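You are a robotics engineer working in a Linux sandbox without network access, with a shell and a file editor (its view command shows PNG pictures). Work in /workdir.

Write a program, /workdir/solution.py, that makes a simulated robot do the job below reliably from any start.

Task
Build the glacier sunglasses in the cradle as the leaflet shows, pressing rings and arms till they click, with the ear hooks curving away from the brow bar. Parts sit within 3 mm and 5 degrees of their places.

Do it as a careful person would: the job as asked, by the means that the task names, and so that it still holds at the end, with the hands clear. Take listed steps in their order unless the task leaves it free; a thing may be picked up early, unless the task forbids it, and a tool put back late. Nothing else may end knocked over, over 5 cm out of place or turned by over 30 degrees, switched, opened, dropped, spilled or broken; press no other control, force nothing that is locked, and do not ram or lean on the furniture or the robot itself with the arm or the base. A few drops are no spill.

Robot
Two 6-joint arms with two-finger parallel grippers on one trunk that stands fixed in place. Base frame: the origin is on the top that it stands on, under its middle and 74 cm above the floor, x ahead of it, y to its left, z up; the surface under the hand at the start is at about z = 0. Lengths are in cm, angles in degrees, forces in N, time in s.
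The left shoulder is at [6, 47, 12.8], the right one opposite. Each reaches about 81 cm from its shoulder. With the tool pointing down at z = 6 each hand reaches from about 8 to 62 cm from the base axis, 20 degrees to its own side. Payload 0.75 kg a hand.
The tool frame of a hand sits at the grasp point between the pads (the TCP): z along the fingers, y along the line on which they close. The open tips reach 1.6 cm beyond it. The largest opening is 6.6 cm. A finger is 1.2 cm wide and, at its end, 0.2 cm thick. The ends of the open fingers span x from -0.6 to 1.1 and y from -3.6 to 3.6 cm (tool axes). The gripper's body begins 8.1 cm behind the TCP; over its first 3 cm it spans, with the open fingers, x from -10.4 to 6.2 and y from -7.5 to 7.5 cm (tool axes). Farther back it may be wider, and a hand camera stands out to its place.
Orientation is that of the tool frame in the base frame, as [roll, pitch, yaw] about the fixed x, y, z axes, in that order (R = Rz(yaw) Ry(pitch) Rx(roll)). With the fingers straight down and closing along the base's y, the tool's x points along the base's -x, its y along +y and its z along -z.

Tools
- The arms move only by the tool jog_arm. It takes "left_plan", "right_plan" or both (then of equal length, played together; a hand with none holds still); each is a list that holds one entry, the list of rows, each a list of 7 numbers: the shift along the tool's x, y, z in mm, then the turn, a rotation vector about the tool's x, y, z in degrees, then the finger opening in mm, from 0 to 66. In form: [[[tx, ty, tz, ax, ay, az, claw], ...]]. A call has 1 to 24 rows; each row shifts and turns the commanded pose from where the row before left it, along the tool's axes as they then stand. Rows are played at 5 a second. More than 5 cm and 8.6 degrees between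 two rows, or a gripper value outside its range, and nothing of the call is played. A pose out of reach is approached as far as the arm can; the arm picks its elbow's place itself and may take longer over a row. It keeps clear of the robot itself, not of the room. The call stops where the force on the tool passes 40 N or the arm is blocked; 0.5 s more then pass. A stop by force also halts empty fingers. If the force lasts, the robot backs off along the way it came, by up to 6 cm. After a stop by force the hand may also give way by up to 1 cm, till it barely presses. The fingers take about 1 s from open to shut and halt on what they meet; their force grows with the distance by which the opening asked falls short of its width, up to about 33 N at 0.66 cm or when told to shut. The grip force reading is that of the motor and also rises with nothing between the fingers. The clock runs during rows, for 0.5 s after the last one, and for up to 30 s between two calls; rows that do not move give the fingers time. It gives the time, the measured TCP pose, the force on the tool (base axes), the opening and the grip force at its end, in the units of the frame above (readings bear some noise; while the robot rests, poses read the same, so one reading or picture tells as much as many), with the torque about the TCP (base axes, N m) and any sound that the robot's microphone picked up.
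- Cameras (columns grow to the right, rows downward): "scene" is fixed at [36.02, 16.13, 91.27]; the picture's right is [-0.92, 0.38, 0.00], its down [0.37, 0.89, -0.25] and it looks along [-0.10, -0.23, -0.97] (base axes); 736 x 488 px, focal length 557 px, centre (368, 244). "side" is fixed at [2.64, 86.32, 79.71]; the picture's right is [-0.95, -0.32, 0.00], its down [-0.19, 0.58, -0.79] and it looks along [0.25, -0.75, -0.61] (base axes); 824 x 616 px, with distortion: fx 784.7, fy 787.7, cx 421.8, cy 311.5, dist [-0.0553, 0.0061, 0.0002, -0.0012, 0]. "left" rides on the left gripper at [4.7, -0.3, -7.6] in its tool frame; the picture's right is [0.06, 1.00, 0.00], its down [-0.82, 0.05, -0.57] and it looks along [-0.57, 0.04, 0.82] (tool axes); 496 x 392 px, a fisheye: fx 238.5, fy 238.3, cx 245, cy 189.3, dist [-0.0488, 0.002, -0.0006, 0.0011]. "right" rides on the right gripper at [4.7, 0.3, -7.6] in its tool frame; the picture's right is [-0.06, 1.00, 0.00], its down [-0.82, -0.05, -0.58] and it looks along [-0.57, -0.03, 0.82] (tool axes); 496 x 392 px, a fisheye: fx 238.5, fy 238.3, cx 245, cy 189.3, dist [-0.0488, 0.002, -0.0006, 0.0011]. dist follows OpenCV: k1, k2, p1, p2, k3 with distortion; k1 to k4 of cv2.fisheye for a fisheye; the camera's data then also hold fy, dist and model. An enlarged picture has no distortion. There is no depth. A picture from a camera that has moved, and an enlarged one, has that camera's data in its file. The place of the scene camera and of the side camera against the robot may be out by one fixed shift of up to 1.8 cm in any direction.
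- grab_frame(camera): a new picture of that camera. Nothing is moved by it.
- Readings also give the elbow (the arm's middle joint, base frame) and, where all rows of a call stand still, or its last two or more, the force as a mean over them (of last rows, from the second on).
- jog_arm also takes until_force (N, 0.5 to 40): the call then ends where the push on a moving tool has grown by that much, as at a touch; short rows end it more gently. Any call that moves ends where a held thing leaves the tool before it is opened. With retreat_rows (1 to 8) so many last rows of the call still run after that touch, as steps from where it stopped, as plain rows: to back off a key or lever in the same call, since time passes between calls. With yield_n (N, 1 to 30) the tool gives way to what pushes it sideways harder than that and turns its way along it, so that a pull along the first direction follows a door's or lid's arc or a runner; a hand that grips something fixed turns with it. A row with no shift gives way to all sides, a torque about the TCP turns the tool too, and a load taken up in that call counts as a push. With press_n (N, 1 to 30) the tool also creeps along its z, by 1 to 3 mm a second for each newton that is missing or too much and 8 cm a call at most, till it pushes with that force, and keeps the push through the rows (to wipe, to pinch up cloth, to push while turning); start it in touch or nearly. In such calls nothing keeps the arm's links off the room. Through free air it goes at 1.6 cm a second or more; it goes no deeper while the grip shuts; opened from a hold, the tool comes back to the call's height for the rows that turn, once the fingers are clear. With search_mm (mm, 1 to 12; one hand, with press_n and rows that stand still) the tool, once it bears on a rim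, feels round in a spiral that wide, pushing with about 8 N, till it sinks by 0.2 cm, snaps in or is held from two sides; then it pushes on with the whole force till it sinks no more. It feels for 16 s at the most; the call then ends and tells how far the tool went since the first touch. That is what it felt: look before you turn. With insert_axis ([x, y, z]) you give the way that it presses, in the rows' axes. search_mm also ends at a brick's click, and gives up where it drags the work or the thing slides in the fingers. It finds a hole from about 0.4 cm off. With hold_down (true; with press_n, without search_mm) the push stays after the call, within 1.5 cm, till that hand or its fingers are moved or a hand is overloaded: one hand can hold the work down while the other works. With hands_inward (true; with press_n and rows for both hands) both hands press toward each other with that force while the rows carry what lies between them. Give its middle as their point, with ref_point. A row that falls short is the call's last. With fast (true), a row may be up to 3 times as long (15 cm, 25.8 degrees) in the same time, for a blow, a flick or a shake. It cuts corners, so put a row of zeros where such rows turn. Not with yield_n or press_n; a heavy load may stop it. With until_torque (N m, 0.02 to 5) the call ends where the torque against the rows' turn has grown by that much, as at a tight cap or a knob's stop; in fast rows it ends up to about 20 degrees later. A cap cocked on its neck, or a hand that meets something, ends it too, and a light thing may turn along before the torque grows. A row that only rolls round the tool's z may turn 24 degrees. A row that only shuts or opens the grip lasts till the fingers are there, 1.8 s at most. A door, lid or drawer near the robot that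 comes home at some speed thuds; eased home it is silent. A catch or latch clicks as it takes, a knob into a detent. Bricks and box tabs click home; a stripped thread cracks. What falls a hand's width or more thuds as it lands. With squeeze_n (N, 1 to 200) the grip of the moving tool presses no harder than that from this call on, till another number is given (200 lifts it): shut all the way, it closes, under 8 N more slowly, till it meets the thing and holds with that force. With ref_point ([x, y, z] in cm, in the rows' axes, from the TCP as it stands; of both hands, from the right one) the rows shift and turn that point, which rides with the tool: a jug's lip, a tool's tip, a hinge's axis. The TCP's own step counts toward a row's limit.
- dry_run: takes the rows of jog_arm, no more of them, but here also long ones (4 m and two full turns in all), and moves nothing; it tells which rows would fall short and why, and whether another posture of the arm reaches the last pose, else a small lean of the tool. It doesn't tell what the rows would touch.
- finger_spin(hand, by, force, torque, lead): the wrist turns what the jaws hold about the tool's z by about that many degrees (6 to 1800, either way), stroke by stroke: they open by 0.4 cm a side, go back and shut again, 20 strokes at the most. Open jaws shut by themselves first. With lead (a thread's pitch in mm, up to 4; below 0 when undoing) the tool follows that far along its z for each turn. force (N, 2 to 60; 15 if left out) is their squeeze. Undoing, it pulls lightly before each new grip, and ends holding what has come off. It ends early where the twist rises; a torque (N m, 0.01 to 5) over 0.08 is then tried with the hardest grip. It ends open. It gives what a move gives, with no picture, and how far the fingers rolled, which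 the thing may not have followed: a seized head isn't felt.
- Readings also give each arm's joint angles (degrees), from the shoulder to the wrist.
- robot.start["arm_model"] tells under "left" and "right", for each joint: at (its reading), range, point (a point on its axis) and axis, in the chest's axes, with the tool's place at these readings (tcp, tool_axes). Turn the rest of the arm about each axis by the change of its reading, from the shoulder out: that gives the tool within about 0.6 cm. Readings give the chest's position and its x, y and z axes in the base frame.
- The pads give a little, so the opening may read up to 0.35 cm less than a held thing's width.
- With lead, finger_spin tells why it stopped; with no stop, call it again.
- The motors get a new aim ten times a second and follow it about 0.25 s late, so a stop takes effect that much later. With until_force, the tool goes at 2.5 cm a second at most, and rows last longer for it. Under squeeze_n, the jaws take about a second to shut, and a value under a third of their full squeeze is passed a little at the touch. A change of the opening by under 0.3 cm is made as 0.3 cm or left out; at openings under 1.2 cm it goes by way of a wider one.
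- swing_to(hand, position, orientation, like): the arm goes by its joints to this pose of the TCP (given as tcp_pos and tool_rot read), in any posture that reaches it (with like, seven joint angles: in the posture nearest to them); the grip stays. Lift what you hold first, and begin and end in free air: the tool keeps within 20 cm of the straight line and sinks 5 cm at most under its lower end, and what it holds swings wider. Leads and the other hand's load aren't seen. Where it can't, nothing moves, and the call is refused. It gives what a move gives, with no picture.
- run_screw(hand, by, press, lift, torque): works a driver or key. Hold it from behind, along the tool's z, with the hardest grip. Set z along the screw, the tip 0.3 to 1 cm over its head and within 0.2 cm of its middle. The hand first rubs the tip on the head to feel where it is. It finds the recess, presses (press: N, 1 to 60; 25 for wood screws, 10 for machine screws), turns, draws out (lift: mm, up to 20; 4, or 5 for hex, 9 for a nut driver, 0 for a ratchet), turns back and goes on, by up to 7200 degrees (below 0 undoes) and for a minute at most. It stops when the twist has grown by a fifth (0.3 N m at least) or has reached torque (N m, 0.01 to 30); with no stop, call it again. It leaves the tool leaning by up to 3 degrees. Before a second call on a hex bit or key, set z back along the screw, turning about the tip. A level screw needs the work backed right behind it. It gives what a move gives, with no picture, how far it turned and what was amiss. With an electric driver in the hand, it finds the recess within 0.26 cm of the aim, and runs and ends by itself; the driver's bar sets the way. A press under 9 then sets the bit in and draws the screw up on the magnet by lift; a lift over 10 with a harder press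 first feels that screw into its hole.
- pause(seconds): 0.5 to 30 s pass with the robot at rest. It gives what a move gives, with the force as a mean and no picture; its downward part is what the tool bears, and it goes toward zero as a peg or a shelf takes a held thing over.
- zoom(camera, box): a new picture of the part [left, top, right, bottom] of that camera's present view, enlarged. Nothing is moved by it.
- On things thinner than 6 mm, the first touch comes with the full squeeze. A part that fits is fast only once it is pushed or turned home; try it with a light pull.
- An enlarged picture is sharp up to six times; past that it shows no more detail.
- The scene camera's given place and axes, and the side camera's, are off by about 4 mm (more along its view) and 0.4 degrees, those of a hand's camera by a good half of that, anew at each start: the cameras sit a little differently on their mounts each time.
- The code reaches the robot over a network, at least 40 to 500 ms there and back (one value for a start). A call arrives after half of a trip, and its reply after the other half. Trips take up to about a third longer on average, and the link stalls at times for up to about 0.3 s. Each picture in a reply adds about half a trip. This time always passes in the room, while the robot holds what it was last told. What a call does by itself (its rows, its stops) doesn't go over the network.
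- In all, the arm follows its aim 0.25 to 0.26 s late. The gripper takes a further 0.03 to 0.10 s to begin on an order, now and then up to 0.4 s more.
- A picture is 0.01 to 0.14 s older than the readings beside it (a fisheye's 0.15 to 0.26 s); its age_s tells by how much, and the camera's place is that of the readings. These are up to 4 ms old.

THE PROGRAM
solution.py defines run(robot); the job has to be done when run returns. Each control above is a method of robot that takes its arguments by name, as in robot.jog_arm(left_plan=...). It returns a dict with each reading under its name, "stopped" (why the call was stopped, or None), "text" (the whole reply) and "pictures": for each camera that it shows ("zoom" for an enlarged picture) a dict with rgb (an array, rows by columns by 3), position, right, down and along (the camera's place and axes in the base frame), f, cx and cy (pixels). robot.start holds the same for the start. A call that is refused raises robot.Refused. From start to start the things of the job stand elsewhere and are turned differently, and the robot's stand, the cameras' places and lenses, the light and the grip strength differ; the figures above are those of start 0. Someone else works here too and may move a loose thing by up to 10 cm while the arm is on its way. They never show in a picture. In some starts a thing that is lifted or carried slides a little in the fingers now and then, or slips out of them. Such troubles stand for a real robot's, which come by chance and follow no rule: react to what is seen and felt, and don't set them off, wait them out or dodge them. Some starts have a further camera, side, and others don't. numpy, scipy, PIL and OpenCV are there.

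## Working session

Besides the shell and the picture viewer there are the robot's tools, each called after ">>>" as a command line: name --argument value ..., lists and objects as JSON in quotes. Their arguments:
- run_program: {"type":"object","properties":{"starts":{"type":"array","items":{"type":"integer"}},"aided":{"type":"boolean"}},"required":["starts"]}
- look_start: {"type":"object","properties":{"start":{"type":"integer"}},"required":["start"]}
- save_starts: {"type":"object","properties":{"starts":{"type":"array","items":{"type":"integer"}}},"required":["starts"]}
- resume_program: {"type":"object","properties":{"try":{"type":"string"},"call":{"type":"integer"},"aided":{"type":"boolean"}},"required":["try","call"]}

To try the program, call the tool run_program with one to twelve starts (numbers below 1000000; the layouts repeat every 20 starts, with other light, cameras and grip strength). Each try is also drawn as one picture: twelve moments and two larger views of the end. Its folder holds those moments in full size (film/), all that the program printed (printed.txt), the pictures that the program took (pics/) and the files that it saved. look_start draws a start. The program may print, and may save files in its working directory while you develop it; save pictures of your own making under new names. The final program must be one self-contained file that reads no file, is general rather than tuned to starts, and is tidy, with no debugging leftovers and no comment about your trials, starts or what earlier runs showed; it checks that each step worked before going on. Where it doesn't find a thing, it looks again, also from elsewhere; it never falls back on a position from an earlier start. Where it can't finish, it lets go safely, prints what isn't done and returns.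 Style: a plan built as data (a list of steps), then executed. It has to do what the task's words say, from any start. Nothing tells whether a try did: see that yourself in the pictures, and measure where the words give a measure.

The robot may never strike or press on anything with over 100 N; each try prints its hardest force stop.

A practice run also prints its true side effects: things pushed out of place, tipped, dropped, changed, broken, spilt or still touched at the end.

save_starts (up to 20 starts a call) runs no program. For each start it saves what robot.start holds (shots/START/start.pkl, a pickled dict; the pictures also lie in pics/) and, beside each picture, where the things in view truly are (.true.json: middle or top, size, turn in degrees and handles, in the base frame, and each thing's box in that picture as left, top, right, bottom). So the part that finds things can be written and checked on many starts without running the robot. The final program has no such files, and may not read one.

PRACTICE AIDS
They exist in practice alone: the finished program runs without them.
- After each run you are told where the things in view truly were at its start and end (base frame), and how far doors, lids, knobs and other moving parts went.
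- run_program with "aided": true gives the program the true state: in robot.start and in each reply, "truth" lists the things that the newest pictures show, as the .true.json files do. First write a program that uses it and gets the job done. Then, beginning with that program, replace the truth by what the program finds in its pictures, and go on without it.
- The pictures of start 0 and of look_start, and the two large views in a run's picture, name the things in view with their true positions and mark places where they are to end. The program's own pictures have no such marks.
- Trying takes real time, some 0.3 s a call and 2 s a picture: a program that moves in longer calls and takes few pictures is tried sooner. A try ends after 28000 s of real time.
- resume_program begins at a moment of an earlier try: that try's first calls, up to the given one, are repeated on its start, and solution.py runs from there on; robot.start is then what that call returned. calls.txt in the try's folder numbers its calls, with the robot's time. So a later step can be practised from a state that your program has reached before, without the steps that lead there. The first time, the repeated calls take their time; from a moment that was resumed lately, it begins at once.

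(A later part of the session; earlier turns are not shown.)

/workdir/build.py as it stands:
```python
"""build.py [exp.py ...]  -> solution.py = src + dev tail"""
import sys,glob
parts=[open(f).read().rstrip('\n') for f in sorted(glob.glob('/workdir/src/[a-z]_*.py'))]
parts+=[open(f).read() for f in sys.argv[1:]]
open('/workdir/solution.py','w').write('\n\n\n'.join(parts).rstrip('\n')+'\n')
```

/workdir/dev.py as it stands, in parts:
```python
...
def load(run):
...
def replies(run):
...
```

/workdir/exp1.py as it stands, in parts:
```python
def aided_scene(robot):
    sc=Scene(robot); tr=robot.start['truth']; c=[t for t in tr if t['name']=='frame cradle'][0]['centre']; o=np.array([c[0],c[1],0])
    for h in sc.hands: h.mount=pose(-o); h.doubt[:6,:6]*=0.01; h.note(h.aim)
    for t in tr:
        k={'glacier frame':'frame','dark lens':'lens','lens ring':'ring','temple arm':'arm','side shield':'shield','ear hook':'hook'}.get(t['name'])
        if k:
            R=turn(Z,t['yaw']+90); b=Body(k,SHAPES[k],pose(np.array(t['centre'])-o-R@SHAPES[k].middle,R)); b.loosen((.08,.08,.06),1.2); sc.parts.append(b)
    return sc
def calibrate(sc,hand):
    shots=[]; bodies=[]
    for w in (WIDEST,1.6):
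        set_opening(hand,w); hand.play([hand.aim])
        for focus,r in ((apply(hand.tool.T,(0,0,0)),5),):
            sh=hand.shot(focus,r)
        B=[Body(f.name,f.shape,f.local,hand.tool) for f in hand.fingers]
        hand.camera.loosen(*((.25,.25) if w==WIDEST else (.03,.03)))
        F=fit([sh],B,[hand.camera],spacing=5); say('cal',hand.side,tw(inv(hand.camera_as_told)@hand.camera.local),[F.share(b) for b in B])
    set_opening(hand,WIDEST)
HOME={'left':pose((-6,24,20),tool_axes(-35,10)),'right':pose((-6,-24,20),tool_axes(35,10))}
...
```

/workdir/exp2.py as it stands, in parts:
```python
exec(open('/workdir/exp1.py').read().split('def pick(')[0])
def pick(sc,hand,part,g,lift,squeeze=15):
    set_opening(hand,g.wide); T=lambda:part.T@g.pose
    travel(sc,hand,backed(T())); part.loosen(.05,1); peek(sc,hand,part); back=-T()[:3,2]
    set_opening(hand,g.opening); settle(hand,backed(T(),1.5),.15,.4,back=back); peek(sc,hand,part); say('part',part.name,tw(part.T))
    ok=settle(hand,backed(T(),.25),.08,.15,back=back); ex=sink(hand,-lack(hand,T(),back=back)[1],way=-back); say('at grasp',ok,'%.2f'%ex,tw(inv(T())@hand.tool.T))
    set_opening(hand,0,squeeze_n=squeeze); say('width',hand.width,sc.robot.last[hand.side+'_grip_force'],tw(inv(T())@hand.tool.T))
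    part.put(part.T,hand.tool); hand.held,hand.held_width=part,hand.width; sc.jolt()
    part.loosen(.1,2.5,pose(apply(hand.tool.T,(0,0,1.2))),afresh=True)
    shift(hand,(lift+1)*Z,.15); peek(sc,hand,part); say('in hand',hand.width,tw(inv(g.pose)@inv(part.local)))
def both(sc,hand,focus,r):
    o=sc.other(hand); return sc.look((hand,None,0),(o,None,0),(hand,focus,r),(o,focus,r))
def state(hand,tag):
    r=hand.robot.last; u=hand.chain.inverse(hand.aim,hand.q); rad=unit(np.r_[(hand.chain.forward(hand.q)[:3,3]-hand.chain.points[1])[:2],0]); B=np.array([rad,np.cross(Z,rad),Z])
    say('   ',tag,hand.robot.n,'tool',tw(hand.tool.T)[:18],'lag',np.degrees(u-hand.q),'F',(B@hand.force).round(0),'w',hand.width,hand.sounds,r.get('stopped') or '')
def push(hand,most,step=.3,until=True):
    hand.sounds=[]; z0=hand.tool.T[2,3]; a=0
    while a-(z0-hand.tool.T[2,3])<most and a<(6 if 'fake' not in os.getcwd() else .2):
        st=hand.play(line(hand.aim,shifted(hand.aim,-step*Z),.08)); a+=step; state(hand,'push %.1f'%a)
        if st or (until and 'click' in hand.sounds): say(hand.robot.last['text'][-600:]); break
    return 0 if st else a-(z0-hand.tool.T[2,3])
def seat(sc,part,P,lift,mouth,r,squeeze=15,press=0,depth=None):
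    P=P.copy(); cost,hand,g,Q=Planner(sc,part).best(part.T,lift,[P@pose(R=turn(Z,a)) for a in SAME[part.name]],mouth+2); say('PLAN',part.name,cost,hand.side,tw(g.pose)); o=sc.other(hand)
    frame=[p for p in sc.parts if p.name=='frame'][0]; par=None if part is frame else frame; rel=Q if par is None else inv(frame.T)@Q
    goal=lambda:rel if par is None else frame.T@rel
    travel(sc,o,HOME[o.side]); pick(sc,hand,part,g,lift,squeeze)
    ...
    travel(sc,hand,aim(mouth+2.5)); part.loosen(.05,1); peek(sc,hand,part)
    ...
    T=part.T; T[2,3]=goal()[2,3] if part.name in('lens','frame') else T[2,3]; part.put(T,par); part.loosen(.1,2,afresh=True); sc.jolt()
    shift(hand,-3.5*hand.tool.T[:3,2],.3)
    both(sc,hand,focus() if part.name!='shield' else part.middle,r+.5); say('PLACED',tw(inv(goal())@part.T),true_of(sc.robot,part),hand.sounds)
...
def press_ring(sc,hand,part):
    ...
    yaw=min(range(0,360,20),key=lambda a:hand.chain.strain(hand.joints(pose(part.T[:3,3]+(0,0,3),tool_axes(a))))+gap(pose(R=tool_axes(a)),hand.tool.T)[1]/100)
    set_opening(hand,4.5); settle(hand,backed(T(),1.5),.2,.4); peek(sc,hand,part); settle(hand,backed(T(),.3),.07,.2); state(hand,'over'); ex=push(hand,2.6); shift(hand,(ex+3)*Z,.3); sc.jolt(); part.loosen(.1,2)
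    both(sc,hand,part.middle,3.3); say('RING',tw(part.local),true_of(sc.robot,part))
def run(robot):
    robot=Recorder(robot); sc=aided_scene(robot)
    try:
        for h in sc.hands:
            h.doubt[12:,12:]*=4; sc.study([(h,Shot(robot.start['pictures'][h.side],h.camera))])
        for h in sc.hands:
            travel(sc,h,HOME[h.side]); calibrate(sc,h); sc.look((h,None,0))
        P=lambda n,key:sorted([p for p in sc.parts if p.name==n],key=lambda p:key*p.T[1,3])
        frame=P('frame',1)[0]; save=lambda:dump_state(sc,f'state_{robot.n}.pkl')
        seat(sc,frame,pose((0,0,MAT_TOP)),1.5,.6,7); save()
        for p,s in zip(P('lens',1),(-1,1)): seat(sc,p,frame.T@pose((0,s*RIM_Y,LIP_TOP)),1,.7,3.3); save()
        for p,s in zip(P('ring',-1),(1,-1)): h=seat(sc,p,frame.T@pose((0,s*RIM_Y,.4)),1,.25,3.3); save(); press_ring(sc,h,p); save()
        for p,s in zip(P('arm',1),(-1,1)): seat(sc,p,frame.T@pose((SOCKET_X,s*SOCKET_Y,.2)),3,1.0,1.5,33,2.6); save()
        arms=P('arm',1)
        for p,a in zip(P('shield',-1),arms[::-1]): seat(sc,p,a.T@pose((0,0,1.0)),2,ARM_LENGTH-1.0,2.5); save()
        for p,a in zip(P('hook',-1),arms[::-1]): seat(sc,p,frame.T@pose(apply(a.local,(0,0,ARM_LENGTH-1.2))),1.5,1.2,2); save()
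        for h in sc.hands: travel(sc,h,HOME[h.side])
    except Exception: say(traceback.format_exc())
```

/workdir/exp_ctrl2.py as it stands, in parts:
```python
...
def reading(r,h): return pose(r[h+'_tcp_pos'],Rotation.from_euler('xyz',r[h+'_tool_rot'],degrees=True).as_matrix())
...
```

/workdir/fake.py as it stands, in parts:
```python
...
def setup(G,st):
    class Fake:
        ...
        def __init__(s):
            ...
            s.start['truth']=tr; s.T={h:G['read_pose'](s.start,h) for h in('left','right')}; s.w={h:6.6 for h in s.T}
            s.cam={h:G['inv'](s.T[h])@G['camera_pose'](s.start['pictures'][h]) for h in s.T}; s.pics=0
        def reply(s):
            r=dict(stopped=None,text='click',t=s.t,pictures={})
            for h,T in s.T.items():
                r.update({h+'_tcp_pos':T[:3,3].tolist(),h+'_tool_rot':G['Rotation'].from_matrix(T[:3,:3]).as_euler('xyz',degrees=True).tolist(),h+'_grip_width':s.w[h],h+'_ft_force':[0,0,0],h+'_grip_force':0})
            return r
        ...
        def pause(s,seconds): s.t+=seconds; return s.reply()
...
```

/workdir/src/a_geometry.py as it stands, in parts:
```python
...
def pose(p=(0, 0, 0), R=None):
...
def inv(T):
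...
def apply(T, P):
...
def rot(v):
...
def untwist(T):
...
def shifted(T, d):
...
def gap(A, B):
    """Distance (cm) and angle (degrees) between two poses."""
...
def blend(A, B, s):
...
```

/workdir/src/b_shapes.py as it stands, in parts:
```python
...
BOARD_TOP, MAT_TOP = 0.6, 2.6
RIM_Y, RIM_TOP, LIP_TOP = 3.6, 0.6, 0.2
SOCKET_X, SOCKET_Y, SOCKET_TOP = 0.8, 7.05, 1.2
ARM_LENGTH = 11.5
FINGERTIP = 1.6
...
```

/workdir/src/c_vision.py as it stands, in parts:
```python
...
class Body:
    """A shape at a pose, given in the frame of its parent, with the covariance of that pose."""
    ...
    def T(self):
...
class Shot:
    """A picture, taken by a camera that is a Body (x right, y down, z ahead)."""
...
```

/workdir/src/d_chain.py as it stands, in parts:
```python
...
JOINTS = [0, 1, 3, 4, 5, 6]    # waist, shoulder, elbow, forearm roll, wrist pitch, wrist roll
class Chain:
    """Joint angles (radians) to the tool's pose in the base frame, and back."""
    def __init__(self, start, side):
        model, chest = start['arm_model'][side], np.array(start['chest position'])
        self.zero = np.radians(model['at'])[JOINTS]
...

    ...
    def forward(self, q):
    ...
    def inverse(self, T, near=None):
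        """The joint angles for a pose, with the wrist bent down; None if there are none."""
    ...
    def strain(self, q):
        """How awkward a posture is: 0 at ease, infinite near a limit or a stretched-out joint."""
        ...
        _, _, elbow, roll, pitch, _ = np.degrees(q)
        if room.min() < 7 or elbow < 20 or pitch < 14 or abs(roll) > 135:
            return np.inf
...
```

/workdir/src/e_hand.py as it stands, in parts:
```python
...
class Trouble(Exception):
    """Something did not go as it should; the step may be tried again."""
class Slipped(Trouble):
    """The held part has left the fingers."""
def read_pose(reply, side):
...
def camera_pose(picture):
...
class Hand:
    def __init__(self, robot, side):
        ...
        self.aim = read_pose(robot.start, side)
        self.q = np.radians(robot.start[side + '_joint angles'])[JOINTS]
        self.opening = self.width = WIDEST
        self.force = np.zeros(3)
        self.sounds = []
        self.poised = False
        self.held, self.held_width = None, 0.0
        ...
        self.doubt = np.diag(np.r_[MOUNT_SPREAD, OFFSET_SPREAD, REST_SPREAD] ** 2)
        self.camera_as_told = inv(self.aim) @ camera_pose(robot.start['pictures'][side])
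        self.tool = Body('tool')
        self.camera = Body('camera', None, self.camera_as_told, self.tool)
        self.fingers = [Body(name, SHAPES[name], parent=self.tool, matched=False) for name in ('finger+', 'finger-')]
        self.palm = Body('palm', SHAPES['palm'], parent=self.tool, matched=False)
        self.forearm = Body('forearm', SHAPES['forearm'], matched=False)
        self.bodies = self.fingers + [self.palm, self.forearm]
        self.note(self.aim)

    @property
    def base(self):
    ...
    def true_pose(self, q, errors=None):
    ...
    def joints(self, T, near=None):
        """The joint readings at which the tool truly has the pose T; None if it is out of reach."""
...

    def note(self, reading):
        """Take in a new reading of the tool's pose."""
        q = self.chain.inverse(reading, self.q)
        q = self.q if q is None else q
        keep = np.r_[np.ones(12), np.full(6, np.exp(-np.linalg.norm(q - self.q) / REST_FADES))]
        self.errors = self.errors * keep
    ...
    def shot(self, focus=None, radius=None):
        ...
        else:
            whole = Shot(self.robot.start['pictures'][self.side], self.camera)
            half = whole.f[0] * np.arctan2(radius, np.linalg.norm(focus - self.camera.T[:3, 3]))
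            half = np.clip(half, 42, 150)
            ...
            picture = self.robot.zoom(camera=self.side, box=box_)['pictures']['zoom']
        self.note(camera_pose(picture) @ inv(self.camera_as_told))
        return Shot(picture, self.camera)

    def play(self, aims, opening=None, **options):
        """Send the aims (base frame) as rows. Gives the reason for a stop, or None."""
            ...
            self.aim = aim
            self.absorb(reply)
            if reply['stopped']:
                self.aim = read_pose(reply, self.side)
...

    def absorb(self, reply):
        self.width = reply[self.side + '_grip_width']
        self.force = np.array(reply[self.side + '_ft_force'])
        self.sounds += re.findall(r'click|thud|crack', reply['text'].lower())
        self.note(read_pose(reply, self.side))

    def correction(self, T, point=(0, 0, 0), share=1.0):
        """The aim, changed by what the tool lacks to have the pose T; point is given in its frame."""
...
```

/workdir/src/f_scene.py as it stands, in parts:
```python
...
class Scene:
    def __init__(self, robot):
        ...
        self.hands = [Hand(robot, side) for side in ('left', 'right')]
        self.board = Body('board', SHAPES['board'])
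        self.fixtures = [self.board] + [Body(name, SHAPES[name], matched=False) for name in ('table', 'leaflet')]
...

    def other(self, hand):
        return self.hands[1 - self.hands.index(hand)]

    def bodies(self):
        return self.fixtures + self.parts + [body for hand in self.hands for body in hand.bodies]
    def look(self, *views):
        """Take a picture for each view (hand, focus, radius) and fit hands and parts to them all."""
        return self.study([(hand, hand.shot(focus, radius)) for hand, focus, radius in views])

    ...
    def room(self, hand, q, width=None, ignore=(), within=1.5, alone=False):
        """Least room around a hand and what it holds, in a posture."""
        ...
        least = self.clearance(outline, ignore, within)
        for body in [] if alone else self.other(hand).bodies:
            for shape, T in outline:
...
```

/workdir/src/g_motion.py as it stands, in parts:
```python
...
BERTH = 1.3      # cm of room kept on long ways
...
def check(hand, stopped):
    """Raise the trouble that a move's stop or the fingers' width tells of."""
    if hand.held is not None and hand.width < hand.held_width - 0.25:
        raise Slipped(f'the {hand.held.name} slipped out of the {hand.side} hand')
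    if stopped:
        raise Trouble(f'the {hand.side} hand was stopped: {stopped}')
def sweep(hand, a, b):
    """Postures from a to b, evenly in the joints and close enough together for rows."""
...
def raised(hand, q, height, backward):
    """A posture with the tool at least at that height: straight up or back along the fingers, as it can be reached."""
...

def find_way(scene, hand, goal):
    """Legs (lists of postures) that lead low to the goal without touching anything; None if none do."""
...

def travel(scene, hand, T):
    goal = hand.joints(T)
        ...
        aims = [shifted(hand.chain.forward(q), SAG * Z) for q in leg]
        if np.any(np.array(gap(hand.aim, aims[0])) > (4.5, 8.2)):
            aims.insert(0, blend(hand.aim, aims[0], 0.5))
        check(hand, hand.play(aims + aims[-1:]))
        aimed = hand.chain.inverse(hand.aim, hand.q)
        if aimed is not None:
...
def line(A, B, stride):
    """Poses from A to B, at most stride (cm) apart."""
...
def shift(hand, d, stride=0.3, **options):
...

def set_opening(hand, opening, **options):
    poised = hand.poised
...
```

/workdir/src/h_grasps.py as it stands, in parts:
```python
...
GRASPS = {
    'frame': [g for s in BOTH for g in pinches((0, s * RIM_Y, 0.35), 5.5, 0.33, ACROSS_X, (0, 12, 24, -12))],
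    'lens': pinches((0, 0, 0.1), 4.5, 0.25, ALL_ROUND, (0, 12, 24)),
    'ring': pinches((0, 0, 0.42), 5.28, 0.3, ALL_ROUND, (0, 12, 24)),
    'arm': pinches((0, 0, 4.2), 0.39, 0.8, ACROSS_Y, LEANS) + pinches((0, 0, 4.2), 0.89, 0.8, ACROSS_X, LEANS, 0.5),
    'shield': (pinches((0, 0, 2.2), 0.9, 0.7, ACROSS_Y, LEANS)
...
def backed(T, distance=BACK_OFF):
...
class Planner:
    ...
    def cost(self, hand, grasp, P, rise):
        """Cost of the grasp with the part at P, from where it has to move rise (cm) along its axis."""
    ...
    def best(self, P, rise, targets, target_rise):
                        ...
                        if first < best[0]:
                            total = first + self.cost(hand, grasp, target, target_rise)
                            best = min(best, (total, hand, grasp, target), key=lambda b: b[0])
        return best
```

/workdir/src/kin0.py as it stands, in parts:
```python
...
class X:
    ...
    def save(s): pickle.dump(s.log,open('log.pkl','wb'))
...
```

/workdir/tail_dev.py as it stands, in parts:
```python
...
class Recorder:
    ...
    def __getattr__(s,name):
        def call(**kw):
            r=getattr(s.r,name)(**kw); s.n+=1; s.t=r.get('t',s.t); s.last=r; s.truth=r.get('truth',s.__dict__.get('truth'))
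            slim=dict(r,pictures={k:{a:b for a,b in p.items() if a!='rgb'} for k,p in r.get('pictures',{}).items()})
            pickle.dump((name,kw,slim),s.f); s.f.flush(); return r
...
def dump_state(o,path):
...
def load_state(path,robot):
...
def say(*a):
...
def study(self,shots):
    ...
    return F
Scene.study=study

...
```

```bash
cd /workdir && python - <<'E'
from dev import *
R=replies('011_start10')
for n in (-3,-2,-1):
    name,kw,r=R[n]; print(name,list(kw),len(kw[list(kw)[0]][0]),np.array(kw[list(kw)[0]][0]).sum(0),r['right_tcp_pos'],r['right_tool_rot'],r['right_joint angles'],r['t'],[l for l in r['text'].split('\n') if not l.startswith(('left_','right_','t:','chest'))])
print(R[0]['arm_model']['right']['range'])
for run in('011_start10','011_start8'):
  R=replies(run)
  for h in('left','right'):
    D=[];T=read_pose(R[0],h); cam=inv(T)@camera_pose(R[0]['pictures'][h]); fresh=False; ch=Chain(R[0],h)
    for name,kw,r in R[1:]:
        if name=='jog_arm': T=read_pose(r,h); fresh=True; q=np.radians(r[h+'_joint angles'])[JOINTS]
        elif kw.get('camera')==h and fresh:
            C=camera_pose(list(r['pictures'].values())[0])@inv(cam); fresh=False; d=untwist(inv(T)@C); F=ch.forward(q)
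            D.append(np.r_[d[:3],np.degrees(d[3:]),C[:3,3]-T[:3,3],F[:3,3]-T[:3,3],F[:3,3]-C[:3,3]])
    D=np.array(D); print(run,h,len(D),'\n',D.mean(0).round(2),'\n',D.std(0).round(2))
E
```

```text
jog_arm ['right_plan'] 8 [ -0.8   -2.6  -96.3    0.53  -0.84  -0.24 280.8 ] [32.61, -4.23, 17.01] [-178.0, 0.6, 100.2] [57.7, 32.3, 0.0, 53.9, 1.1, 95.5, 137.5] 890.1 ["right joints allow a turn about the tool's z of: [30.0, -310.0]"]
jog_arm ['right_plan'] 24 [ -35.3     3.9    -3.1    -0.21   -0.59 -167.05  842.4 ] [38.08, -3.77, 18.33] [179.6, 0.4, -92.7] [53.2, 42.9, 0.0, 32.4, 0.5, 104.6, -33.9] 895.5 ["right joints allow a turn about the tool's z of: [210.0, -140.0]"]
jog_arm ['right_plan'] 14 [ 19.5  -15.5    2.5    0.27   0.27 -90.39 491.4 ] [40.94, -4.36, 18.06] [-179.6, 0.0, -2.3] [50.6, 51.5, 0.0, 16.6, 0.2, 111.5, -127.1] 899.0 ["right joints allow a turn about the tool's z of: [300.0, -40.0]"]
[[-175.0, 175.0], [-104.0, 70.0], [0.0, 0.0], [2.0, 178.0], [-175.0, 175.0], [-105.0, 126.0], [-175.0, 175.0]]
011_start10 left 46 
 [ 0.03 -0.06 -0.    0.05 -0.02 -0.02 -0.08  0.02 -0.01 -0.01 -0.01  0.04  0.07 -0.03  0.05] 
 [0.02 0.06 0.03 0.06 0.06 0.03 0.04 0.02 0.02 0.03 0.03 0.02 0.05 0.03 0.03]
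011_start10 right 44 
 [-0.11 -0.06  0.03 -0.02 -0.07  0.03 -0.09  0.09  0.04  0.   -0.02  0.03  0.09 -0.11 -0.01] 
 [0.09 0.11 0.05 0.07 0.06 0.03 0.1  0.1  0.05 0.03 0.03 0.03 0.12 0.11 0.06]
011_start8 left 47 
 [ 0.08 -0.03  0.01 -0.    0.05  0.02  0.02  0.08 -0.04  0.01 -0.01  0.   -0.01 -0.08  0.04] 
 [0.06 0.05 0.03 0.05 0.04 0.03 0.05 0.05 0.03 0.03 0.02 0.03 0.06 0.06 0.04]
011_start8 right 49 
 [-0.03 -0.1   0.05  0.01 -0.   -0.04  0.08  0.09 -0.02  0.01 -0.   -0.01 -0.08 -0.1   0.01] 
 [0.06 0.07 0.04 0.05 0.05 0.03 0.05 0.07 0.02 0.03 0.02 0.03 0.06 0.07 0.03]
```

```bash
cd /workdir && ls runs/011_start10/state* && cat > t2.py <<'E'
from dev import *
exec(open('tail_dev.py').read().replace("Scene.study=study",""))
R=replies('011_start10'); n=int(sorted(glob.glob('runs/011_start10/state_4*'))[-1][-7:-4])
class Replay:
    start=R[0]; k=n
    def jog_arm(s,**kw):
        s.k+=1
        if s.k>=len(R): print(np.array(kw['right_plan'][0])[:4]); print(np.degrees(sc.hands[1].q)); raise SystemExit
        return R[s.k][2]
r=Replay(); sc=load_state(f'runs/011_start10/state_{n}.pkl',r); L,H=sc.hands
exec(open('exp2.py').read().split('def pick(')[0])
part=sorted([p for p in sc.parts if p.name=='arm'],key=lambda p:p.T[1,3])[0]
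g=[g for g in GRASPS['arm'] if abs(g.pose[0,3]+.07)<.005 and g.pose[0,0]>.9][0]
travel(sc,L,HOME['left']); set_opening(H,g.wide)
goal=H.joints(backed(part.T@g.pose)); print([np.degrees(l[-1]) for l in find_way(sc,H,goal)])
travel(sc,H,backed(part.T@g.pose))
E
python t2.py
```

```text
runs/011_start10/state_153.pkl
runs/011_start10/state_224.pkl
runs/011_start10/state_306.pkl
runs/011_start10/state_332.pkl
runs/011_start10/state_409.pkl
runs/011_start10/state_433.pkl
runs/011_start10/state_87.pklTraceback (most recent call last):
  File "/workdir/t2.py", line 11, in <module>
    exec(open('exp2.py').read().split('def pick(')[0])
    ~~~~^^^^^^^^^^^^^^^^^^^^^^^^^^^^^^^^^^^^^^^^^^^^^^
  File "<string>", line 1
    exec(open('/workdir/exp1.py').read().split('
                                               ^
SyntaxError: unterminated string literal (detected at line 1)
```

```bash
cd /workdir && sed -i "s/exec(open('exp2.py')/exec(open('exp1.py')/" t2.py && python t2.py
```

```text
[array([ 57.74,  31.01,  55.32,   1.21,  94.14, 137.52]), array([  50.43,   48.63,   23.55,    0.21,  107.4 , -127.25]), array([  50.42,   49.69,   37.17,    0.23,   92.73, -127.1 ])]
[[  0.   -14.2    7.     0.65  -0.12 -45.06  35.1 ]
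 [ 10.1   -9.9    7.1    0.64  -0.12 -45.06  35.1 ]
 [  1.7   -2.2   13.4    0.    -0.     0.04  35.1 ]
 [  1.7   -2.1   13.4    0.01  -0.01   0.03  35.1 ]]
[ 53.23  42.87  32.59   0.54 104.47 -33.98]
```

```bash
cd /workdir
python - <<'E'
p='/workdir/src/e_hand.py'; s=open(p).read()
s=s.replace('''        self.camera_as_told = inv(self.aim) @ camera_pose(robot.start['pictures'][side])
        self.tool = Body('tool')
        self.camera = Body('camera', None, self.camera_as_told, self.tool)
''','''        self.tool = Body('tool')
        self.camera = Body('camera', None, inv(self.aim) @ camera_pose(robot.start['pictures'][side]), self.tool)
        self.first_shot = Shot(robot.start['pictures'][side], self.camera)
        self.partner = None
''').replace("        self.note(self.aim)\n","        self.absorb(robot.start)\n")
s=s.replace('''    def note(self, reading):
        """Take in a new reading of the tool's pose."""
        q = self.chain.inverse(reading, self.q)
        q = self.q if q is None else q
''','''    def absorb(self, reply):
        """Take in new readings. The joint angles are coarse, and are refined by the tool's pose."""
        self.width = reply[self.side + '_grip_width']
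        coarse = np.radians(reply[self.side + '_joint angles'])[JOINTS]
        q = self.chain.inverse(read_pose(reply, self.side), coarse)
        q = coarse if q is None else q
''')
a=s.index("    def absorb(self, reply):\n        self.width"); b=s.index("    def correction(")
s=s[:a]+s[b:]
s=s.replace('''            self.absorb(reply)
''','''            self.heard += re.findall(r'heard: (.*)', reply['text'])
            for hand in (self, self.partner):
                hand.absorb(reply)
''').replace("        self.force = np.zeros(3)\n        self.sounds = []\n","        self.heard = []\n")
s=s.replace("            whole = Shot(self.robot.start['pictures'][self.side], self.camera)\n","            whole = self.first_shot\n").replace("        self.note(camera_pose(picture) @ inv(self.camera_as_told))\n","")
open(p,'w').write(s)
p='/workdir/src/f_scene.py'; s=open(p).read()
s=s.replace('''        self.board = Body(''','''        for hand, partner in zip(self.hands, self.hands[::-1]):
            hand.partner = partner
        self.board = Body(''').replace('''    def other(self, hand):
        return self.hands[1 - self.hands.index(hand)]

''','').replace("self.other(hand)","hand.partner").replace('''        return self.study([''','''        reply = self.robot.pause(seconds=0.5)
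        for hand in self.hands:
            hand.absorb(reply)
        return self.study([''')
open(p,'w').write(s)
p='/workdir/src/g_motion.py'; s=open(p).read()
s=s.replace('''    if hand.held is not None and hand.width < hand.held_width - 0.25:
        raise Slipped(f'the {hand.held.name} slipped out of the {hand.side} hand')
''','''    for each in (hand, hand.partner):
        if each.held is not None and (each.width < each.held_width - 0.25 or 'left the tool' in (stopped or '')):
            raise Slipped(f'the {each.held.name} slipped out of the {each.side} hand')
''').replace('''        if np.any(np.array(gap(hand.aim, aims[0])) > (4.5, 8.2)):
            aims.insert(0, blend(hand.aim, aims[0], 0.5))
        check(hand, hand.play(aims + aims[-1:]))
''','''        check(hand, hand.play(line(hand.aim, aims[0], 3.0) + aims[1:] + aims[-1:]))
''').replace('''def set_opening(''','''def draw(hand, distance, way=Z, step=0.6):
    """Draw the tool out along a straight line, checking by the readings that it goes so far."""
    start = hand.tool.T
    for _ in range(int(distance / step) + 8):
        gone = (hand.tool.T[:3, 3] - start[:3, 3]) @ way
        if gone > distance:
            return
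        aim = hand.correction(shifted(start, gone * way), (0, 0, FINGERTIP), 0.7)
        check(hand, hand.play(line(hand.aim, shifted(aim, step * hand.base[:3, :3].T @ way), step / 3)))
    raise Trouble(f'something holds the {hand.side} hand down')


def set_opening(''')
open(p,'w').write(s)
p='/workdir/src/d_chain.py'; s=open(p).read()
s=s.replace("elbow < 20","elbow < 25"); open(p,'w').write(s)
p='/workdir/src/h_grasps.py'; s=open(p).read()
s=s.replace('''                            total = first + self.cost(hand, grasp, target, target_rise)
''','''                            swing = gap(P, target)[1] / 180
                            total = first + swing + self.cost(hand, grasp, target, target_rise)
''')
open(p,'w').write(s)
p='/workdir/fake.py'; s=open(p).read()
s=s.replace("text='click'","text='heard: snap'").replace("s.pics=0\n","s.pics=0; s.ch={h:G['Chain'](s.start,h) for h in s.T}; s.q={h:np.radians(s.start[h+'_joint angles'])[G['JOINTS']] for h in s.T}\n").replace("h+'_grip_force':0})","h+'_grip_force':0,h+'_joint angles':np.insert(np.degrees(s.q[h]),2,0)})").replace("s.t+=.2\n","s.t+=.2; q=s.ch[h].inverse(s.T[h],s.q[h]); s.q[h]=s.q[h] if q is None else q\n")
open(p,'w').write(s)
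p='/workdir/exp1.py'; s=open(p).read()
s=s.replace("h.note(h.aim)","h.absorb(robot.start)").replace("    shots=[]; bodies=[]\n","    told=hand.camera.local\n").replace("hand.camera_as_told","told"); open(p,'w').write(s)
p='/workdir/exp2.py'; s=open(p).read()
s=s.replace("sc.other(hand)","hand.partner").replace("hand.sounds","hand.heard").replace("'click' in","'snap' in").replace("say(hand.robot.last['text'][-600:]); ","").replace("shift(hand,(lift+1)*Z,.15); peek","draw(hand,lift); peek").replace("shift(hand,-3.5*hand.tool.T[:3,2],.3)","draw(hand,2.5,-hand.tool.T[:3,2],1.)").replace("shift(hand,(ex+3)*Z,.3)","shift(hand,ex*Z,.3); draw(hand,2,Z,1.)")
s=s.replace("r=hand.robot.last;","r=hand.robot.jogged;").replace("B@hand.force","B@r[hand.side+'_ft_force']")
s=s[:s.index("def run(")]+'''def run(robot):
    robot=Recorder(robot)
    if 'arm_model' in robot.start and robot.start['t']<1: sc=aided_scene(robot); fresh=True
    else:
        sc=load_state(STATE,robot); fresh=False
        for h,o in zip(sc.hands,sc.hands[::-1]):
            h.partner=o; h.heard=[]
            if not hasattr(h,'first_shot'): h.first_shot=Shot(pickle.load(open(os.path.dirname(STATE)+'/replies.pkl','rb'))['pictures'][h.side],h.camera)
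    try:
        P=lambda n,key:sorted([p for p in sc.parts if p.name==n],key=lambda p:key*p.T[1,3])
        frame=P('frame',1)[0]; save=lambda:dump_state(sc,f'state_{robot.n}.pkl')
        if fresh:
            for h in sc.hands:
                h.doubt[12:,12:]*=4; sc.study([(h,h.first_shot)])
            for h in sc.hands:
                travel(sc,h,HOME[h.side]); calibrate(sc,h); sc.look((h,None,0))
            seat(sc,frame,pose((0,0,MAT_TOP)),1.5,.6,7); save()
            for p,s in zip(P('lens',1),(-1,1)): seat(sc,p,frame.T@pose((0,s*RIM_Y,LIP_TOP)),1,.7,3.3); save()
            for p,s in zip(P('ring',-1),(1,-1)): h=seat(sc,p,frame.T@pose((0,s*RIM_Y,.4)),1,.25,3.3); save(); press_ring(sc,h,p); save()
        for p,s in zip(P('arm',1),(-1,1)):
            if p.parent is None: seat(sc,p,frame.T@pose((SOCKET_X,s*SOCKET_Y,.2)),3.3,1.0,1.5,33,2.8); save()
        arms=P('arm',1)
        for p,a in zip(P('shield',-1),arms[::-1]):
            if p.parent is None: seat(sc,p,a.T@pose((0,0,1.0)),2,ARM_LENGTH-1.0,2.5); save()
        for p,a in zip(P('hook',-1),arms[::-1]):
            if p.parent is None: seat(sc,p,frame.T@pose(apply(a.local,(0,0,ARM_LENGTH-1.2))),1.5,1.2,2); save()
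        for h in sc.hands: travel(sc,h,HOME[h.side])
    except Exception: say(traceback.format_exc())
STATE='/workdir/runs/011_start10/state_433.pkl'
'''
open(p,'w').write(s)
p='/workdir/tail_dev.py'; s=open(p).read()
s=s.replace("            slim=dict(","            if name=='jog_arm': s.jogged=r\n            slim=dict(")
open(p,'w').write(s)
E
python build.py tail_dev.py exp2.py && for s in 10; do python fake.py $s; grep 'PLAN\|Error\|Trouble\|line ' /tmp/fake/dev.txt | cut -c1-150 ; done
```

```text
sim t 795.1000000000322 pics 292 cpu 14.64503026008606
PLAN frame 1.559998829542009 left [0.00 3.67 1.62 | 127.3 -127.3 -0.0]
PLAN lens 1.053464763406315 left [-0.01 0.07 1.45 | 137.9 -115.7 0.0]
PLAN lens 0.7500001342269949 left [-0.01 0.07 1.45 | 137.9 -115.7 0.0]
PLAN ring 0.4238550921004173 right [-0.01 -0.07 1.72 | 137.9 115.7 0.0]
PLAN ring 0.3169809353148295 right [-0.01 -0.07 1.72 | 137.9 115.7 0.0]
PLAN arm 0.2187586284342824 right [-0.14 0.00 4.99 | 0.0 165.0 0.0]
PLAN arm 0.21861576924873016 left [-0.14 0.00 4.99 | 0.0 165.0 0.0]
PLAN shield 2.8470643392643047 right [-0.00 0.55 1.98 | 111.6 111.6 -27.8]
PLAN shield 1.0084142882599463 right [0.17 -0.00 3.09 | -178.5 0.0 23.5]
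PLAN hook 1.6872293139688388 right [-0.59 0.00 2.21 | 0.0 140.0 0.0]
PLAN hook 1.4938503096203108e-07 right [0.07 0.00 2.40 | 0.0 180.0 0.0]
  File "/workdir/solution.py", line 1281, in run
  File "/workdir/solution.py", line 1229, in seat
  File "/workdir/solution.py", line 1207, in pick
  File "/workdir/solution.py", line 943, in travel
    raise Trouble(f'there is no free way for the {hand.side} hand')
sol.Trouble: there is no free way for the right hand
```

>>> resume_program --try "011_start10" --call 433 --aided true

```text
start 10: the program ran to its end; ended at 883 s after 2 calls; force stops 0; side effects: none; picture: runs/012_start10/film.png
truly, at the start (base frame, cm): glacier frame middle [41.5, 16.2, 2.1], turned -90.0 degrees; dark lens middle [31.0, 21.2, 1.9], turned -90.0 degrees; side shield middle [39.4, -11.1, 2.1], turned 178.0 degrees; ear hook middle [41.1, -20.3, 3.7], turned -90.0 degrees; dark lens middle [31.0, 12.2, 1.9], turned -90.0 degrees; side shield middle [44.8, -16.8, 2.1], turned -12.0 degrees; ear hook middle [41.1, -24.8, 3.7], turned -90.0 degrees; lens ring middle [31.0, -13.8, 1.9], turned -90.0 degrees; temple arm middle [42.7, 2.8, 6.4], turned -90.0 degrees; lens ring middle [31.0, -22.8, 1.9], turned -90.0 degrees; temple arm middle [42.7, -3.2, 6.4], turned -90.0 degrees; frame cradle middle [33.0, -0.3, 1.9], turned -90.0 degrees; small parts board middle [35.5, -0.3, 1.7], turned -90.0 degrees; glacier sunglasses leaflet middle [59.0, 4.5, 13.3], turned -89.0 degrees
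truly, at the end (base frame, cm): glacier frame middle [33.0, -0.1, 3.2], turned -91.0 degrees; dark lens middle [33.1, 3.5, 2.9], turned -132.0 degrees; side shield middle [39.4, -11.1, 2.1], turned 178.0 degrees; ear hook middle [41.1, -20.3, 3.7], turned -90.0 degrees; dark lens middle [32.9, -3.7, 2.9], turned -103.0 degrees; side shield middle [44.8, -16.8, 2.1], turned -12.0 degrees; ear hook middle [41.1, -24.8, 3.7], turned -90.0 degrees; lens ring middle [33.1, 3.5, 3.3], turned 27.0 degrees; temple arm middle [42.7, 2.7, 6.4], turned -90.0 degrees; lens ring middle [33.0, -3.7, 3.3], turned 88.0 degrees; temple arm middle [42.7, -3.3, 6.4], turned -90.0 degrees; frame cradle middle [33.1, -0.2, 1.9], turned -90.0 degrees; small parts board middle [35.5, -0.3, 1.7], turned -90.0 degrees; glacier sunglasses leaflet middle [59.0, 4.5, 13.3], turned -89.0 degrees; purple t-shirt middle [38.2, 58.3, 4.8], its own corners (two of the hem, then the upper outer ends) [[37.4, 67.7, 0.8], [40.1, 57.3, 0.6], [25.3, 66.4, 1.6], [44.2, 65.3, 0.5]], the middle of its top edge [35.0, 47.3, 0.9], 12% lying open; laundry tray middle [36.0, 57.5, 2.5], turned -180.0 degrees
```

```bash
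cd /workdir; cat runs/012_start10/dev.txt | tail -8 | cut -c1-200; python - <<'E'
from dev import *
R=replies('012_start10'); print(R[0].keys(), R[0].get('t'))
E
```

```text
                               ~~~~^^^^^^^^^^^^^^^^^^^^^^^^^^^^^
  File "solution.py", line 1207, in pick
    travel(sc,hand,backed(T())); part.loosen(.05,1); peek(sc,hand,part); back=-T()[:3,2]
    ~~~~~~^^^^^^^^^^^^^^^^^^^^^
  File "solution.py", line 943, in travel
    raise Trouble(f'there is no free way for the {hand.side} hand')
<run_path>.Trouble: there is no free way for the right hand

dict_keys(['stopped', 'text', 't', 'left_tcp_pos', 'left_tool_rot', 'left_ft_force', 'left_moment', 'left_grip_width', 'left_grip_force', 'left_joint angles', 'left_elbow', 'right_tcp_pos', 'right_tool_rot', 'right_ft_force', 'right_moment', 'right_grip_width', 'right_grip_force', 'right_joint angles', 'right_elbow', 'chest position', 'chest axes', '3.90 times; it has an f, cx and cy of its own', 'truth', 'pictures', 'arm_model']) 876.0
```

```bash
cd /workdir && python - <<'E'
p='/workdir/src/g_motion.py'; s=open(p).read()
a=s.index("def find_way("); b=s.index("def travel(")
s=s[:a]+'''def roundabout(hand, goal, free):
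    """Legs found by growing a tree of random steps from each end till the two can be joined."""
    random, trees = np.random.default_rng(0), ([[hand.q]], [[goal]])
    for k in range(600):
        tree, other = trees[k % 2], trees[1 - k % 2]
        way = tree[random.integers(len(tree))]
        T, size = hand.true_pose(way[-1]), random.uniform(0.3, 1)
        T = shifted(T, size * random.normal((0, 0, 4), 5)) @ pose(R=rot(size * random.normal(0, 0.25, 3)))
        q = hand.joints(T, way[-1])
        if np.isfinite(hand.chain.strain(q)) and free(sweep(hand, way[-1], q)):
            tree.append(way + [q])
            rest = min(other, key=lambda w: np.abs(w[-1] - q)[:3].sum() + 0.1 * random.random())
            if free(sweep(hand, q, rest[-1])):
                stops = (tree[-1] + rest[::-1])[::1 - 2 * (k % 2)]
                return [sweep(hand, a, b) for a, b in zip(stops, stops[1:])]
    return None


def find_way(scene, hand, goal):
    """Legs (lists of postures) that lead low to the goal without touching anything; None if none do."""
    ends = [(hand.true_pose(q)[:3, 3], scene.room(hand, q) - 0.1) for q in (hand.q, goal)]

    def free(postures, berth=BERTH):
        for q in postures:
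            at = hand.true_pose(q)[:3, 3]
            if scene.room(hand, q) < min(berth, *[room + 0.15 * np.linalg.norm(at - end) for end, room in ends]):
                return False
        return True

    low = min(end[2] for end, _ in ends)
    for rise, backward in itertools.product((0, 2, 4, 7, 10, 14, 18, 23, 29), (False, True)):
        stops = [hand.q, *[raised(hand, q, low + rise, backward) for q in (hand.q, goal)], goal]
        legs = [way(hand, a, b) for way, a, b in zip((straight, sweep, straight), stops, stops[1:]) if a is not b]
        if all(map(free, legs)):
            return legs
    return roundabout(hand, goal, lambda postures: free(postures, 0.7 * BERTH))


'''+s[b:]
open(p,'w').write(s)
E
python build.py tail_dev.py exp2.py && for s in 10 8; do python fake.py $s; grep 'Error\|Trouble\|line ' /tmp/fake/dev.txt | cut -c1-150 ; done; grep PLAN runs/012_start10/dev.txt
```

```text
sim t 865.0000000000434 pics 318 cpu 16.120817184448242
sim t 845.10000000004 pics 318 cpu 15.750863790512085
PLAN arm 0.114574571467124 right [-0.07 0.00 5.00 | 180.0 -0.0 0.0]
```

>>> resume_program --try "011_start10" --call 433 --aided true

```text
start 10: the program ran to its end; ended at 1652 s after 441 calls; force stops 0; side effects: none; picture: runs/013_start10/film.png
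truly, at the start (base frame, cm): glacier frame middle [41.5, 16.2, 2.1], turned -90.0 degrees; dark lens middle [31.0, 21.2, 1.9], turned -90.0 degrees; side shield middle [39.4, -11.1, 2.1], turned 178.0 degrees; ear hook middle [41.1, -20.3, 3.7], turned -90.0 degrees; dark lens middle [31.0, 12.2, 1.9], turned -90.0 degrees; side shield middle [44.8, -16.8, 2.1], turned -12.0 degrees; ear hook middle [41.1, -24.8, 3.7], turned -90.0 degrees; lens ring middle [31.0, -13.8, 1.9], turned -90.0 degrees; temple arm middle [42.7, 2.8, 6.4], turned -90.0 degrees; lens ring middle [31.0, -22.8, 1.9], turned -90.0 degrees; temple arm middle [42.7, -3.2, 6.4], turned -90.0 degrees; frame cradle middle [33.0, -0.3, 1.9], turned -90.0 degrees; small parts board middle [35.5, -0.3, 1.7], turned -90.0 degrees; glacier sunglasses leaflet middle [59.0, 4.5, 13.3], turned -89.0 degrees
truly, at the end (base frame, cm): glacier frame middle [29.9, 7.1, 3.2], turned -166.0 degrees; dark lens middle [33.4, 7.9, 2.9], turned 149.0 degrees; side shield middle [38.0, -10.1, 2.1], turned -175.0 degrees; ear hook middle [41.1, -20.2, 3.7], turned -90.0 degrees; dark lens middle [26.4, 6.3, 2.9], turned 179.0 degrees; side shield middle [33.4, -6.9, 4.1], turned 84.0 degrees; ear hook middle [41.1, -24.7, 3.7], turned -90.0 degrees; lens ring middle [33.4, 7.9, 3.3], turned -48.0 degrees; temple arm middle [37.0, 7.9, 8.8], turned -163.0 degrees; lens ring middle [26.4, 6.2, 3.3], turned 13.0 degrees; temple arm middle [23.3, 4.6, 8.8], turned -169.0 degrees; frame cradle middle [33.1, -0.1, 1.9], turned -90.0 degrees; small parts board middle [35.5, -0.2, 1.7], turned -90.0 degrees; glacier sunglasses leaflet middle [59.0, 4.5, 13.3], turned -89.0 degrees; purple t-shirt middle [38.2,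 58.3, 4.8], its own corners (two of the hem, then the upper outer ends) [[37.4, 67.7, 0.8], [40.1, 57.3, 0.6], [25.3, 66.4, 1.6], [44.2, 65.3, 0.5]], the middle of its top edge [35.0, 47.3, 0.9], 12% lying open; laundry tray middle [36.0, 57.5, 2.5], turned -180.0 degrees
```

```bash
cd /workdir && grep -v 'look@\|^cal\|^part\|^vantage\|^  File\|^    [a-z~ ]*[(~^]' runs/013_start10/dev.txt | cut -c1-175 | head -90
```

```text
PLAN arm 0.114574571467124 right [-0.07 0.00 5.00 | 180.0 -0.0 0.0]
at grasp False -0.08 [0.01 -0.08 0.10 | 0.4 0.4 -0.2]
width 0.35 23.6 [0.02 0.00 0.36 | 0.3 0.4 -0.2]
in hand 0.35 [0.01 0.01 0.39 | 0.0 -0.0 2.7]
high [0.05 0.07 2.76 | 0.4 0.2 -0.0]
hover True [0.06 0.00 1.17 | 0.2 0.0 -0.3] TRUE [ 0.6 -7.   9.7] yaw -4.0 tilt 0 size [0.4, 0.9, 11.5] MINE [ 0.62 -7.07  9.77]
hover True [0.00 0.02 1.30 | -0.2 0.1 -0.2] TRUE [ 0.6 -6.9  9.8] yaw -4.0 tilt 0 size [0.4, 0.9, 11.5] MINE [ 0.57 -7.01  9.9 ]
    touch 74 tool [0.50 -7.00 7.89 | lag [-0.07  0.37  0.49  0.24 -0.75 -0.34] F [2. 0. 4.] w 0.35 [] 
low 0.40 [0.00 -0.05 0.41 | 0.1 0.1 -0.3] TRUE [ 0.6 -6.9  8.9] yaw -4.0 tilt 0 size [0.4, 0.9, 11.5] MINE [ 0.58 -7.09  9.  ]
    push 0.3 80 tool [0.57 -7.00 7.75 | lag [-0.09  0.41  0.77  0.28 -0.93 -0.37] F [ 2. -0.  9.] w 0.35 [] 
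    push 0.6 81 tool [0.59 -6.97 7.73 | lag [-0.06  0.71  0.81  0.21 -0.97 -0.33] F [ 4.  0. 12.] w 0.35 [] 
    push 0.9 82 tool [0.62 -6.97 7.72 | lag [-0.06  1.04  0.84  0.28 -1.05 -0.35] F [ 2.  0. 17.] w 0.35 [] 
    push 1.2 83 tool [0.65 -6.96 7.62 | lag [-0.02  1.18  1.01  0.22 -1.27 -0.29] F [ 1.  0. 18.] w 0.35 ['snap'] 
pressed [0.07 -0.01 0.22 | -0.3 -0.2 -0.6] TRUE [ 0.7 -6.9  8.7] yaw -3.0 tilt 0 size [0.4, 0.9, 11.5] MINE [ 0.71 -6.98  8.8 ]
    eased 89 tool [0.55 -7.23 7.61 | lag [ 0.07  0.38 -0.22  0.22  0.18 -0.39] F [-7.  1.  1.] w 0.35 ['snap'] 
PLACED [-0.01 -0.06 0.26 | -0.2 0.3 -0.7] TRUE [ 0.6 -7.1  8.8] yaw -4.0 tilt 0 size [0.4, 0.9, 11.5] MINE [ 0.62 -7.11  8.86] ['snap']
PLAN arm 0.22605759532157874 left [-0.14 0.00 4.99 | 0.0 165.0 0.0]
at grasp True -0.09 [0.03 -0.01 0.19 | -0.2 0.0 0.1]
width 0.35 24.4 [-0.00 0.00 0.21 | -0.2 0.0 0.2]
in hand 0.35 [-0.03 -0.00 0.24 | -0.5 2.1 -2.2]
high [-0.20 0.05 2.67 | 0.3 0.8 0.2]
hover True [-0.01 0.00 1.19 | 0.2 0.3 -0.2] TRUE [1.  7.1 9.7] yaw 2.0 tilt 1 size [0.4, 0.9, 11.5] MINE [0.94 7.02 9.77]
    touch 162 tool [0.98 6.94 7.95 |  lag [ 0.07  0.09  0.25 -0.06 -0.29  0.13] F [-1. -1.  8.] w 0.35 [] 
low 0.40 [0.08 -0.03 0.32 | 0.2 -0.4 -0.4] TRUE [1.1 7.  8.8] yaw 2.0 tilt 0 size [0.4, 0.9, 11.5] MINE [1.05 6.93 8.88]
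    push 0.3 168 tool [1.02 6.90 7.89 |  lag [ 0.04  0.25  0.54  0.04 -0.55  0.16] F [ 3. -1. 11.] w 0.35 [] 
    push 0.6 169 tool [1.03 6.88 7.81 |  lag [ 0.03  0.46  0.62  0.05 -0.67  0.31] F [ 4. -2. 15.] w 0.35 ['snap'] 
pressed [0.06 -0.01 0.20 | 0.3 -0.7 -0.5] TRUE [1.2 6.9 8.7] yaw 2.0 tilt 0 size [0.4, 0.9, 11.5] MINE [1.07 6.89 8.75]
    eased 175 tool [1.01 6.93 7.79 |  lag [ 0.06 -0.05 -0.19  0.2   0.63  0.06] F [-2.  1.  2.] w 0.35 ['snap'] 
PLACED [0.00 0.01 0.06 | 0.7 0.3 -2.6] TRUE [1.1 6.9 8.8] yaw 2.0 tilt 0 size [0.4, 0.9, 11.5] MINE [1.08 6.89 8.62] ['snap']
PLAN shield 2.9451185068256014 right [-0.00 0.55 1.98 | 111.6 111.6 -27.8]
at grasp True 0.03 [-0.06 -0.05 -0.03 | -0.1 0.2 -0.0]
width 0.0 6.1 [-0.14 0.05 0.02 | -0.1 0.2 -0.0]
in hand 0.0 [-0.51 0.02 -0.15 | 0.8 0.2 -1.7]
high [0.10 -0.04 11.82 | -0.2 -1.2 -0.3]
hover False [0.25 0.20 11.12 | -8.7 -7.1 -11.2] TRUE [  4.9 -10.    2.1] yaw -85.0 tilt 0 size [0.9, 4.5, 3.0] MINE [ 0.94  6.35 16.5 ]
hover True [-0.04 -0.07 11.43 | -3.7 5.4 -1.0] TRUE [  4.9 -10.    2.1] yaw -85.0 tilt 0 size [0.9, 4.5, 3.0] MINE [ 0.94  6.76 16.83]
hover False [-0.02 -0.10 10.84 | -0.7 -0.4 -0.0] TRUE [  4.9 -10.    2.1] yaw -85.0 tilt 0 size [0.9, 4.5, 3.0] MINE [ 1.08  6.85 16.25]
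threaded [0.17 0.09 8.28 | -1.3 0.1 0.2]
    thr 272 tool [-0.03 7.27 13.34  lag [-0.08 -1.79  0.85  0.19 -0.84  0.  ] F [24. -1.  4.] w 0.0 ['snap'] 
slid -0.11 [0.28 0.42 5.74 | -1.5 0.9 -1.6] [0.08 0.06 2.76 | -0.5 1.8 -1.1]
    slid 283 tool [-0.10 7.14 10.83  lag [-0.08 -1.54  0.39  0.22 -0.62 -0.11] F [24.  0.  2.] w 0.0 ['snap'] 
slid 0.73 [0.18 0.40 4.10 | -3.1 2.5 0.7] [0.04 0.09 2.83 | -1.2 2.1 -1.6]
    slid 289 tool [-0.03 7.17 9.16 | lag [-0.03 -1.02  0.71  0.13 -0.77 -0.  ] F [15.  0.  2.] w 0.0 ['snap'] 
slid 0.71 [0.06 0.45 2.03 | -4.6 3.0 1.6] [-0.05 0.13 2.90 | -1.7 2.3 -2.5]
    slid 296 tool [0.03 7.12 7.09 |  lag [-0.02 -0.28  0.52  0.23 -0.61 -0.06] F [ 7. -0.  4.] w 0.0 ['snap'] 
low 0.67 [0.06 0.40 1.56 | -4.8 2.0 2.0] TRUE [  4.9 -10.    2.1] yaw -85.0 tilt 0 size [0.9, 4.5, 3.0] MINE [1.26 6.76 6.92]
    eased 305 tool [0.03 7.16 6.55 |  lag [-0.09  0.08  0.03  0.34  0.    0.07] F [-10.   0.   3.] w 0.0 ['snap'] 
PLACED [0.09 0.50 1.58 | -4.5 1.9 2.0] TRUE [ 11.7 -16.7   2.1] yaw 78.0 tilt 0 size [0.9, 4.5, 3.0] MINE [1.22 6.67 6.95] ['snap']
PLAN shield 1.0310842341003899 right [0.36 -0.00 3.03 | -174.7 0.0 43.5]
at grasp True -0.01 [-0.02 -0.01 0.01 | -0.3 0.3 -0.0]
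width 0.89 14.5 [-0.08 0.00 0.03 | -0.3 0.2 0.1]
in hand 0.86 [-0.03 0.01 0.06 | 0.1 0.6 0.1]
high [1.00 0.21 11.92 | 0.4 0.6 0.5]
hover False [0.67 0.14 10.80 | -0.0 0.1 -0.0] TRUE [ 0.3 -6.7 16.5] yaw 174.0 tilt 4 size [0.9, 4.5, 3.0] MINE [ 0.25 -6.91 16.53]
hover True [0.55 0.03 10.85 | 0.8 -0.2 0.1] TRUE [ 0.3 -6.8 16.4] yaw 174.0 tilt 4 size [0.9, 4.5, 3.0] MINE [ 0.24 -6.93 16.46]
hover False [0.61 0.01 11.11 | -0.3 0.2 0.2] TRUE [ 0.3 -6.8 16.7] yaw 174.0 tilt 3 size [0.9, 4.5, 3.0] MINE [ 0.2  -6.94 16.72]
threaded [0.60 0.05 8.75 | -0.9 4.8 1.9]
    thr 395 tool [-0.02 -7.00 16.13 lag [-0.08  0.02  0.36 -0.23 -0.53  0.43] F [5. 1. 4.] w 0.89 ['snap'] 
slid 0.22 [0.33 0.10 6.26 | -1.9 6.1 4.4] [-0.16 0.09 2.76 | -0.6 5.8 -8.7]
    slid 403 tool [-0.15 -7.07 13.70 lag [-0.06  0.31 -0.05 -0.17 -0.26  0.22] F [1. 1. 5.] w 0.89 ['snap'] 
slid 0.18 [0.12 0.01 4.07 | -2.2 5.9 4.5] [-0.15 0.12 2.74 | -0.7 5.6 -8.8]
    slid 409 tool [-0.18 -6.98 11.50 lag [-0.07  0.45 -0.02 -0.24 -0.26  0.23] F [ 2. -0.  4.] w 0.89 ['snap'] 
slid 0.12 [-0.17 -0.12 1.84 | -2.1 5.8 4.8] [-0.15 0.12 2.74 | -0.7 5.6 -8.8]
    slid 415 tool [-0.10 -6.92 9.26  lag [-0.    0.42  0.19 -0.32 -0.31  0.59] F [1. 1. 3.] w 0.89 ['snap'] 
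low 0.02 [-0.48 -0.21 -1.13 | -2.2 5.7 4.6] TRUE [ 0.3 -6.8  4.4] yaw 174.0 tilt 1 size [0.9, 4.5, 3.0] MINE [ 0.1  -6.88  4.48]
    eased 431 tool [-0.11 -6.91 6.21  lag [-0.03  0.37  0.11 -0.28 -0.36  0.33] F [ 0. -0.  2.] w 0.89 ['snap'] 
PLACED [-0.51 -0.14 -1.26 | -2.0 5.8 4.6] TRUE [ 0.3 -6.8  4.1] yaw 174.0 tilt 0 size [0.9, 4.5, 3.0] MINE [ 0.1  -6.95  4.36] ['snap']
Traceback (most recent call last):
AttributeError: 'NoneType' object has no attribute 'side'
```

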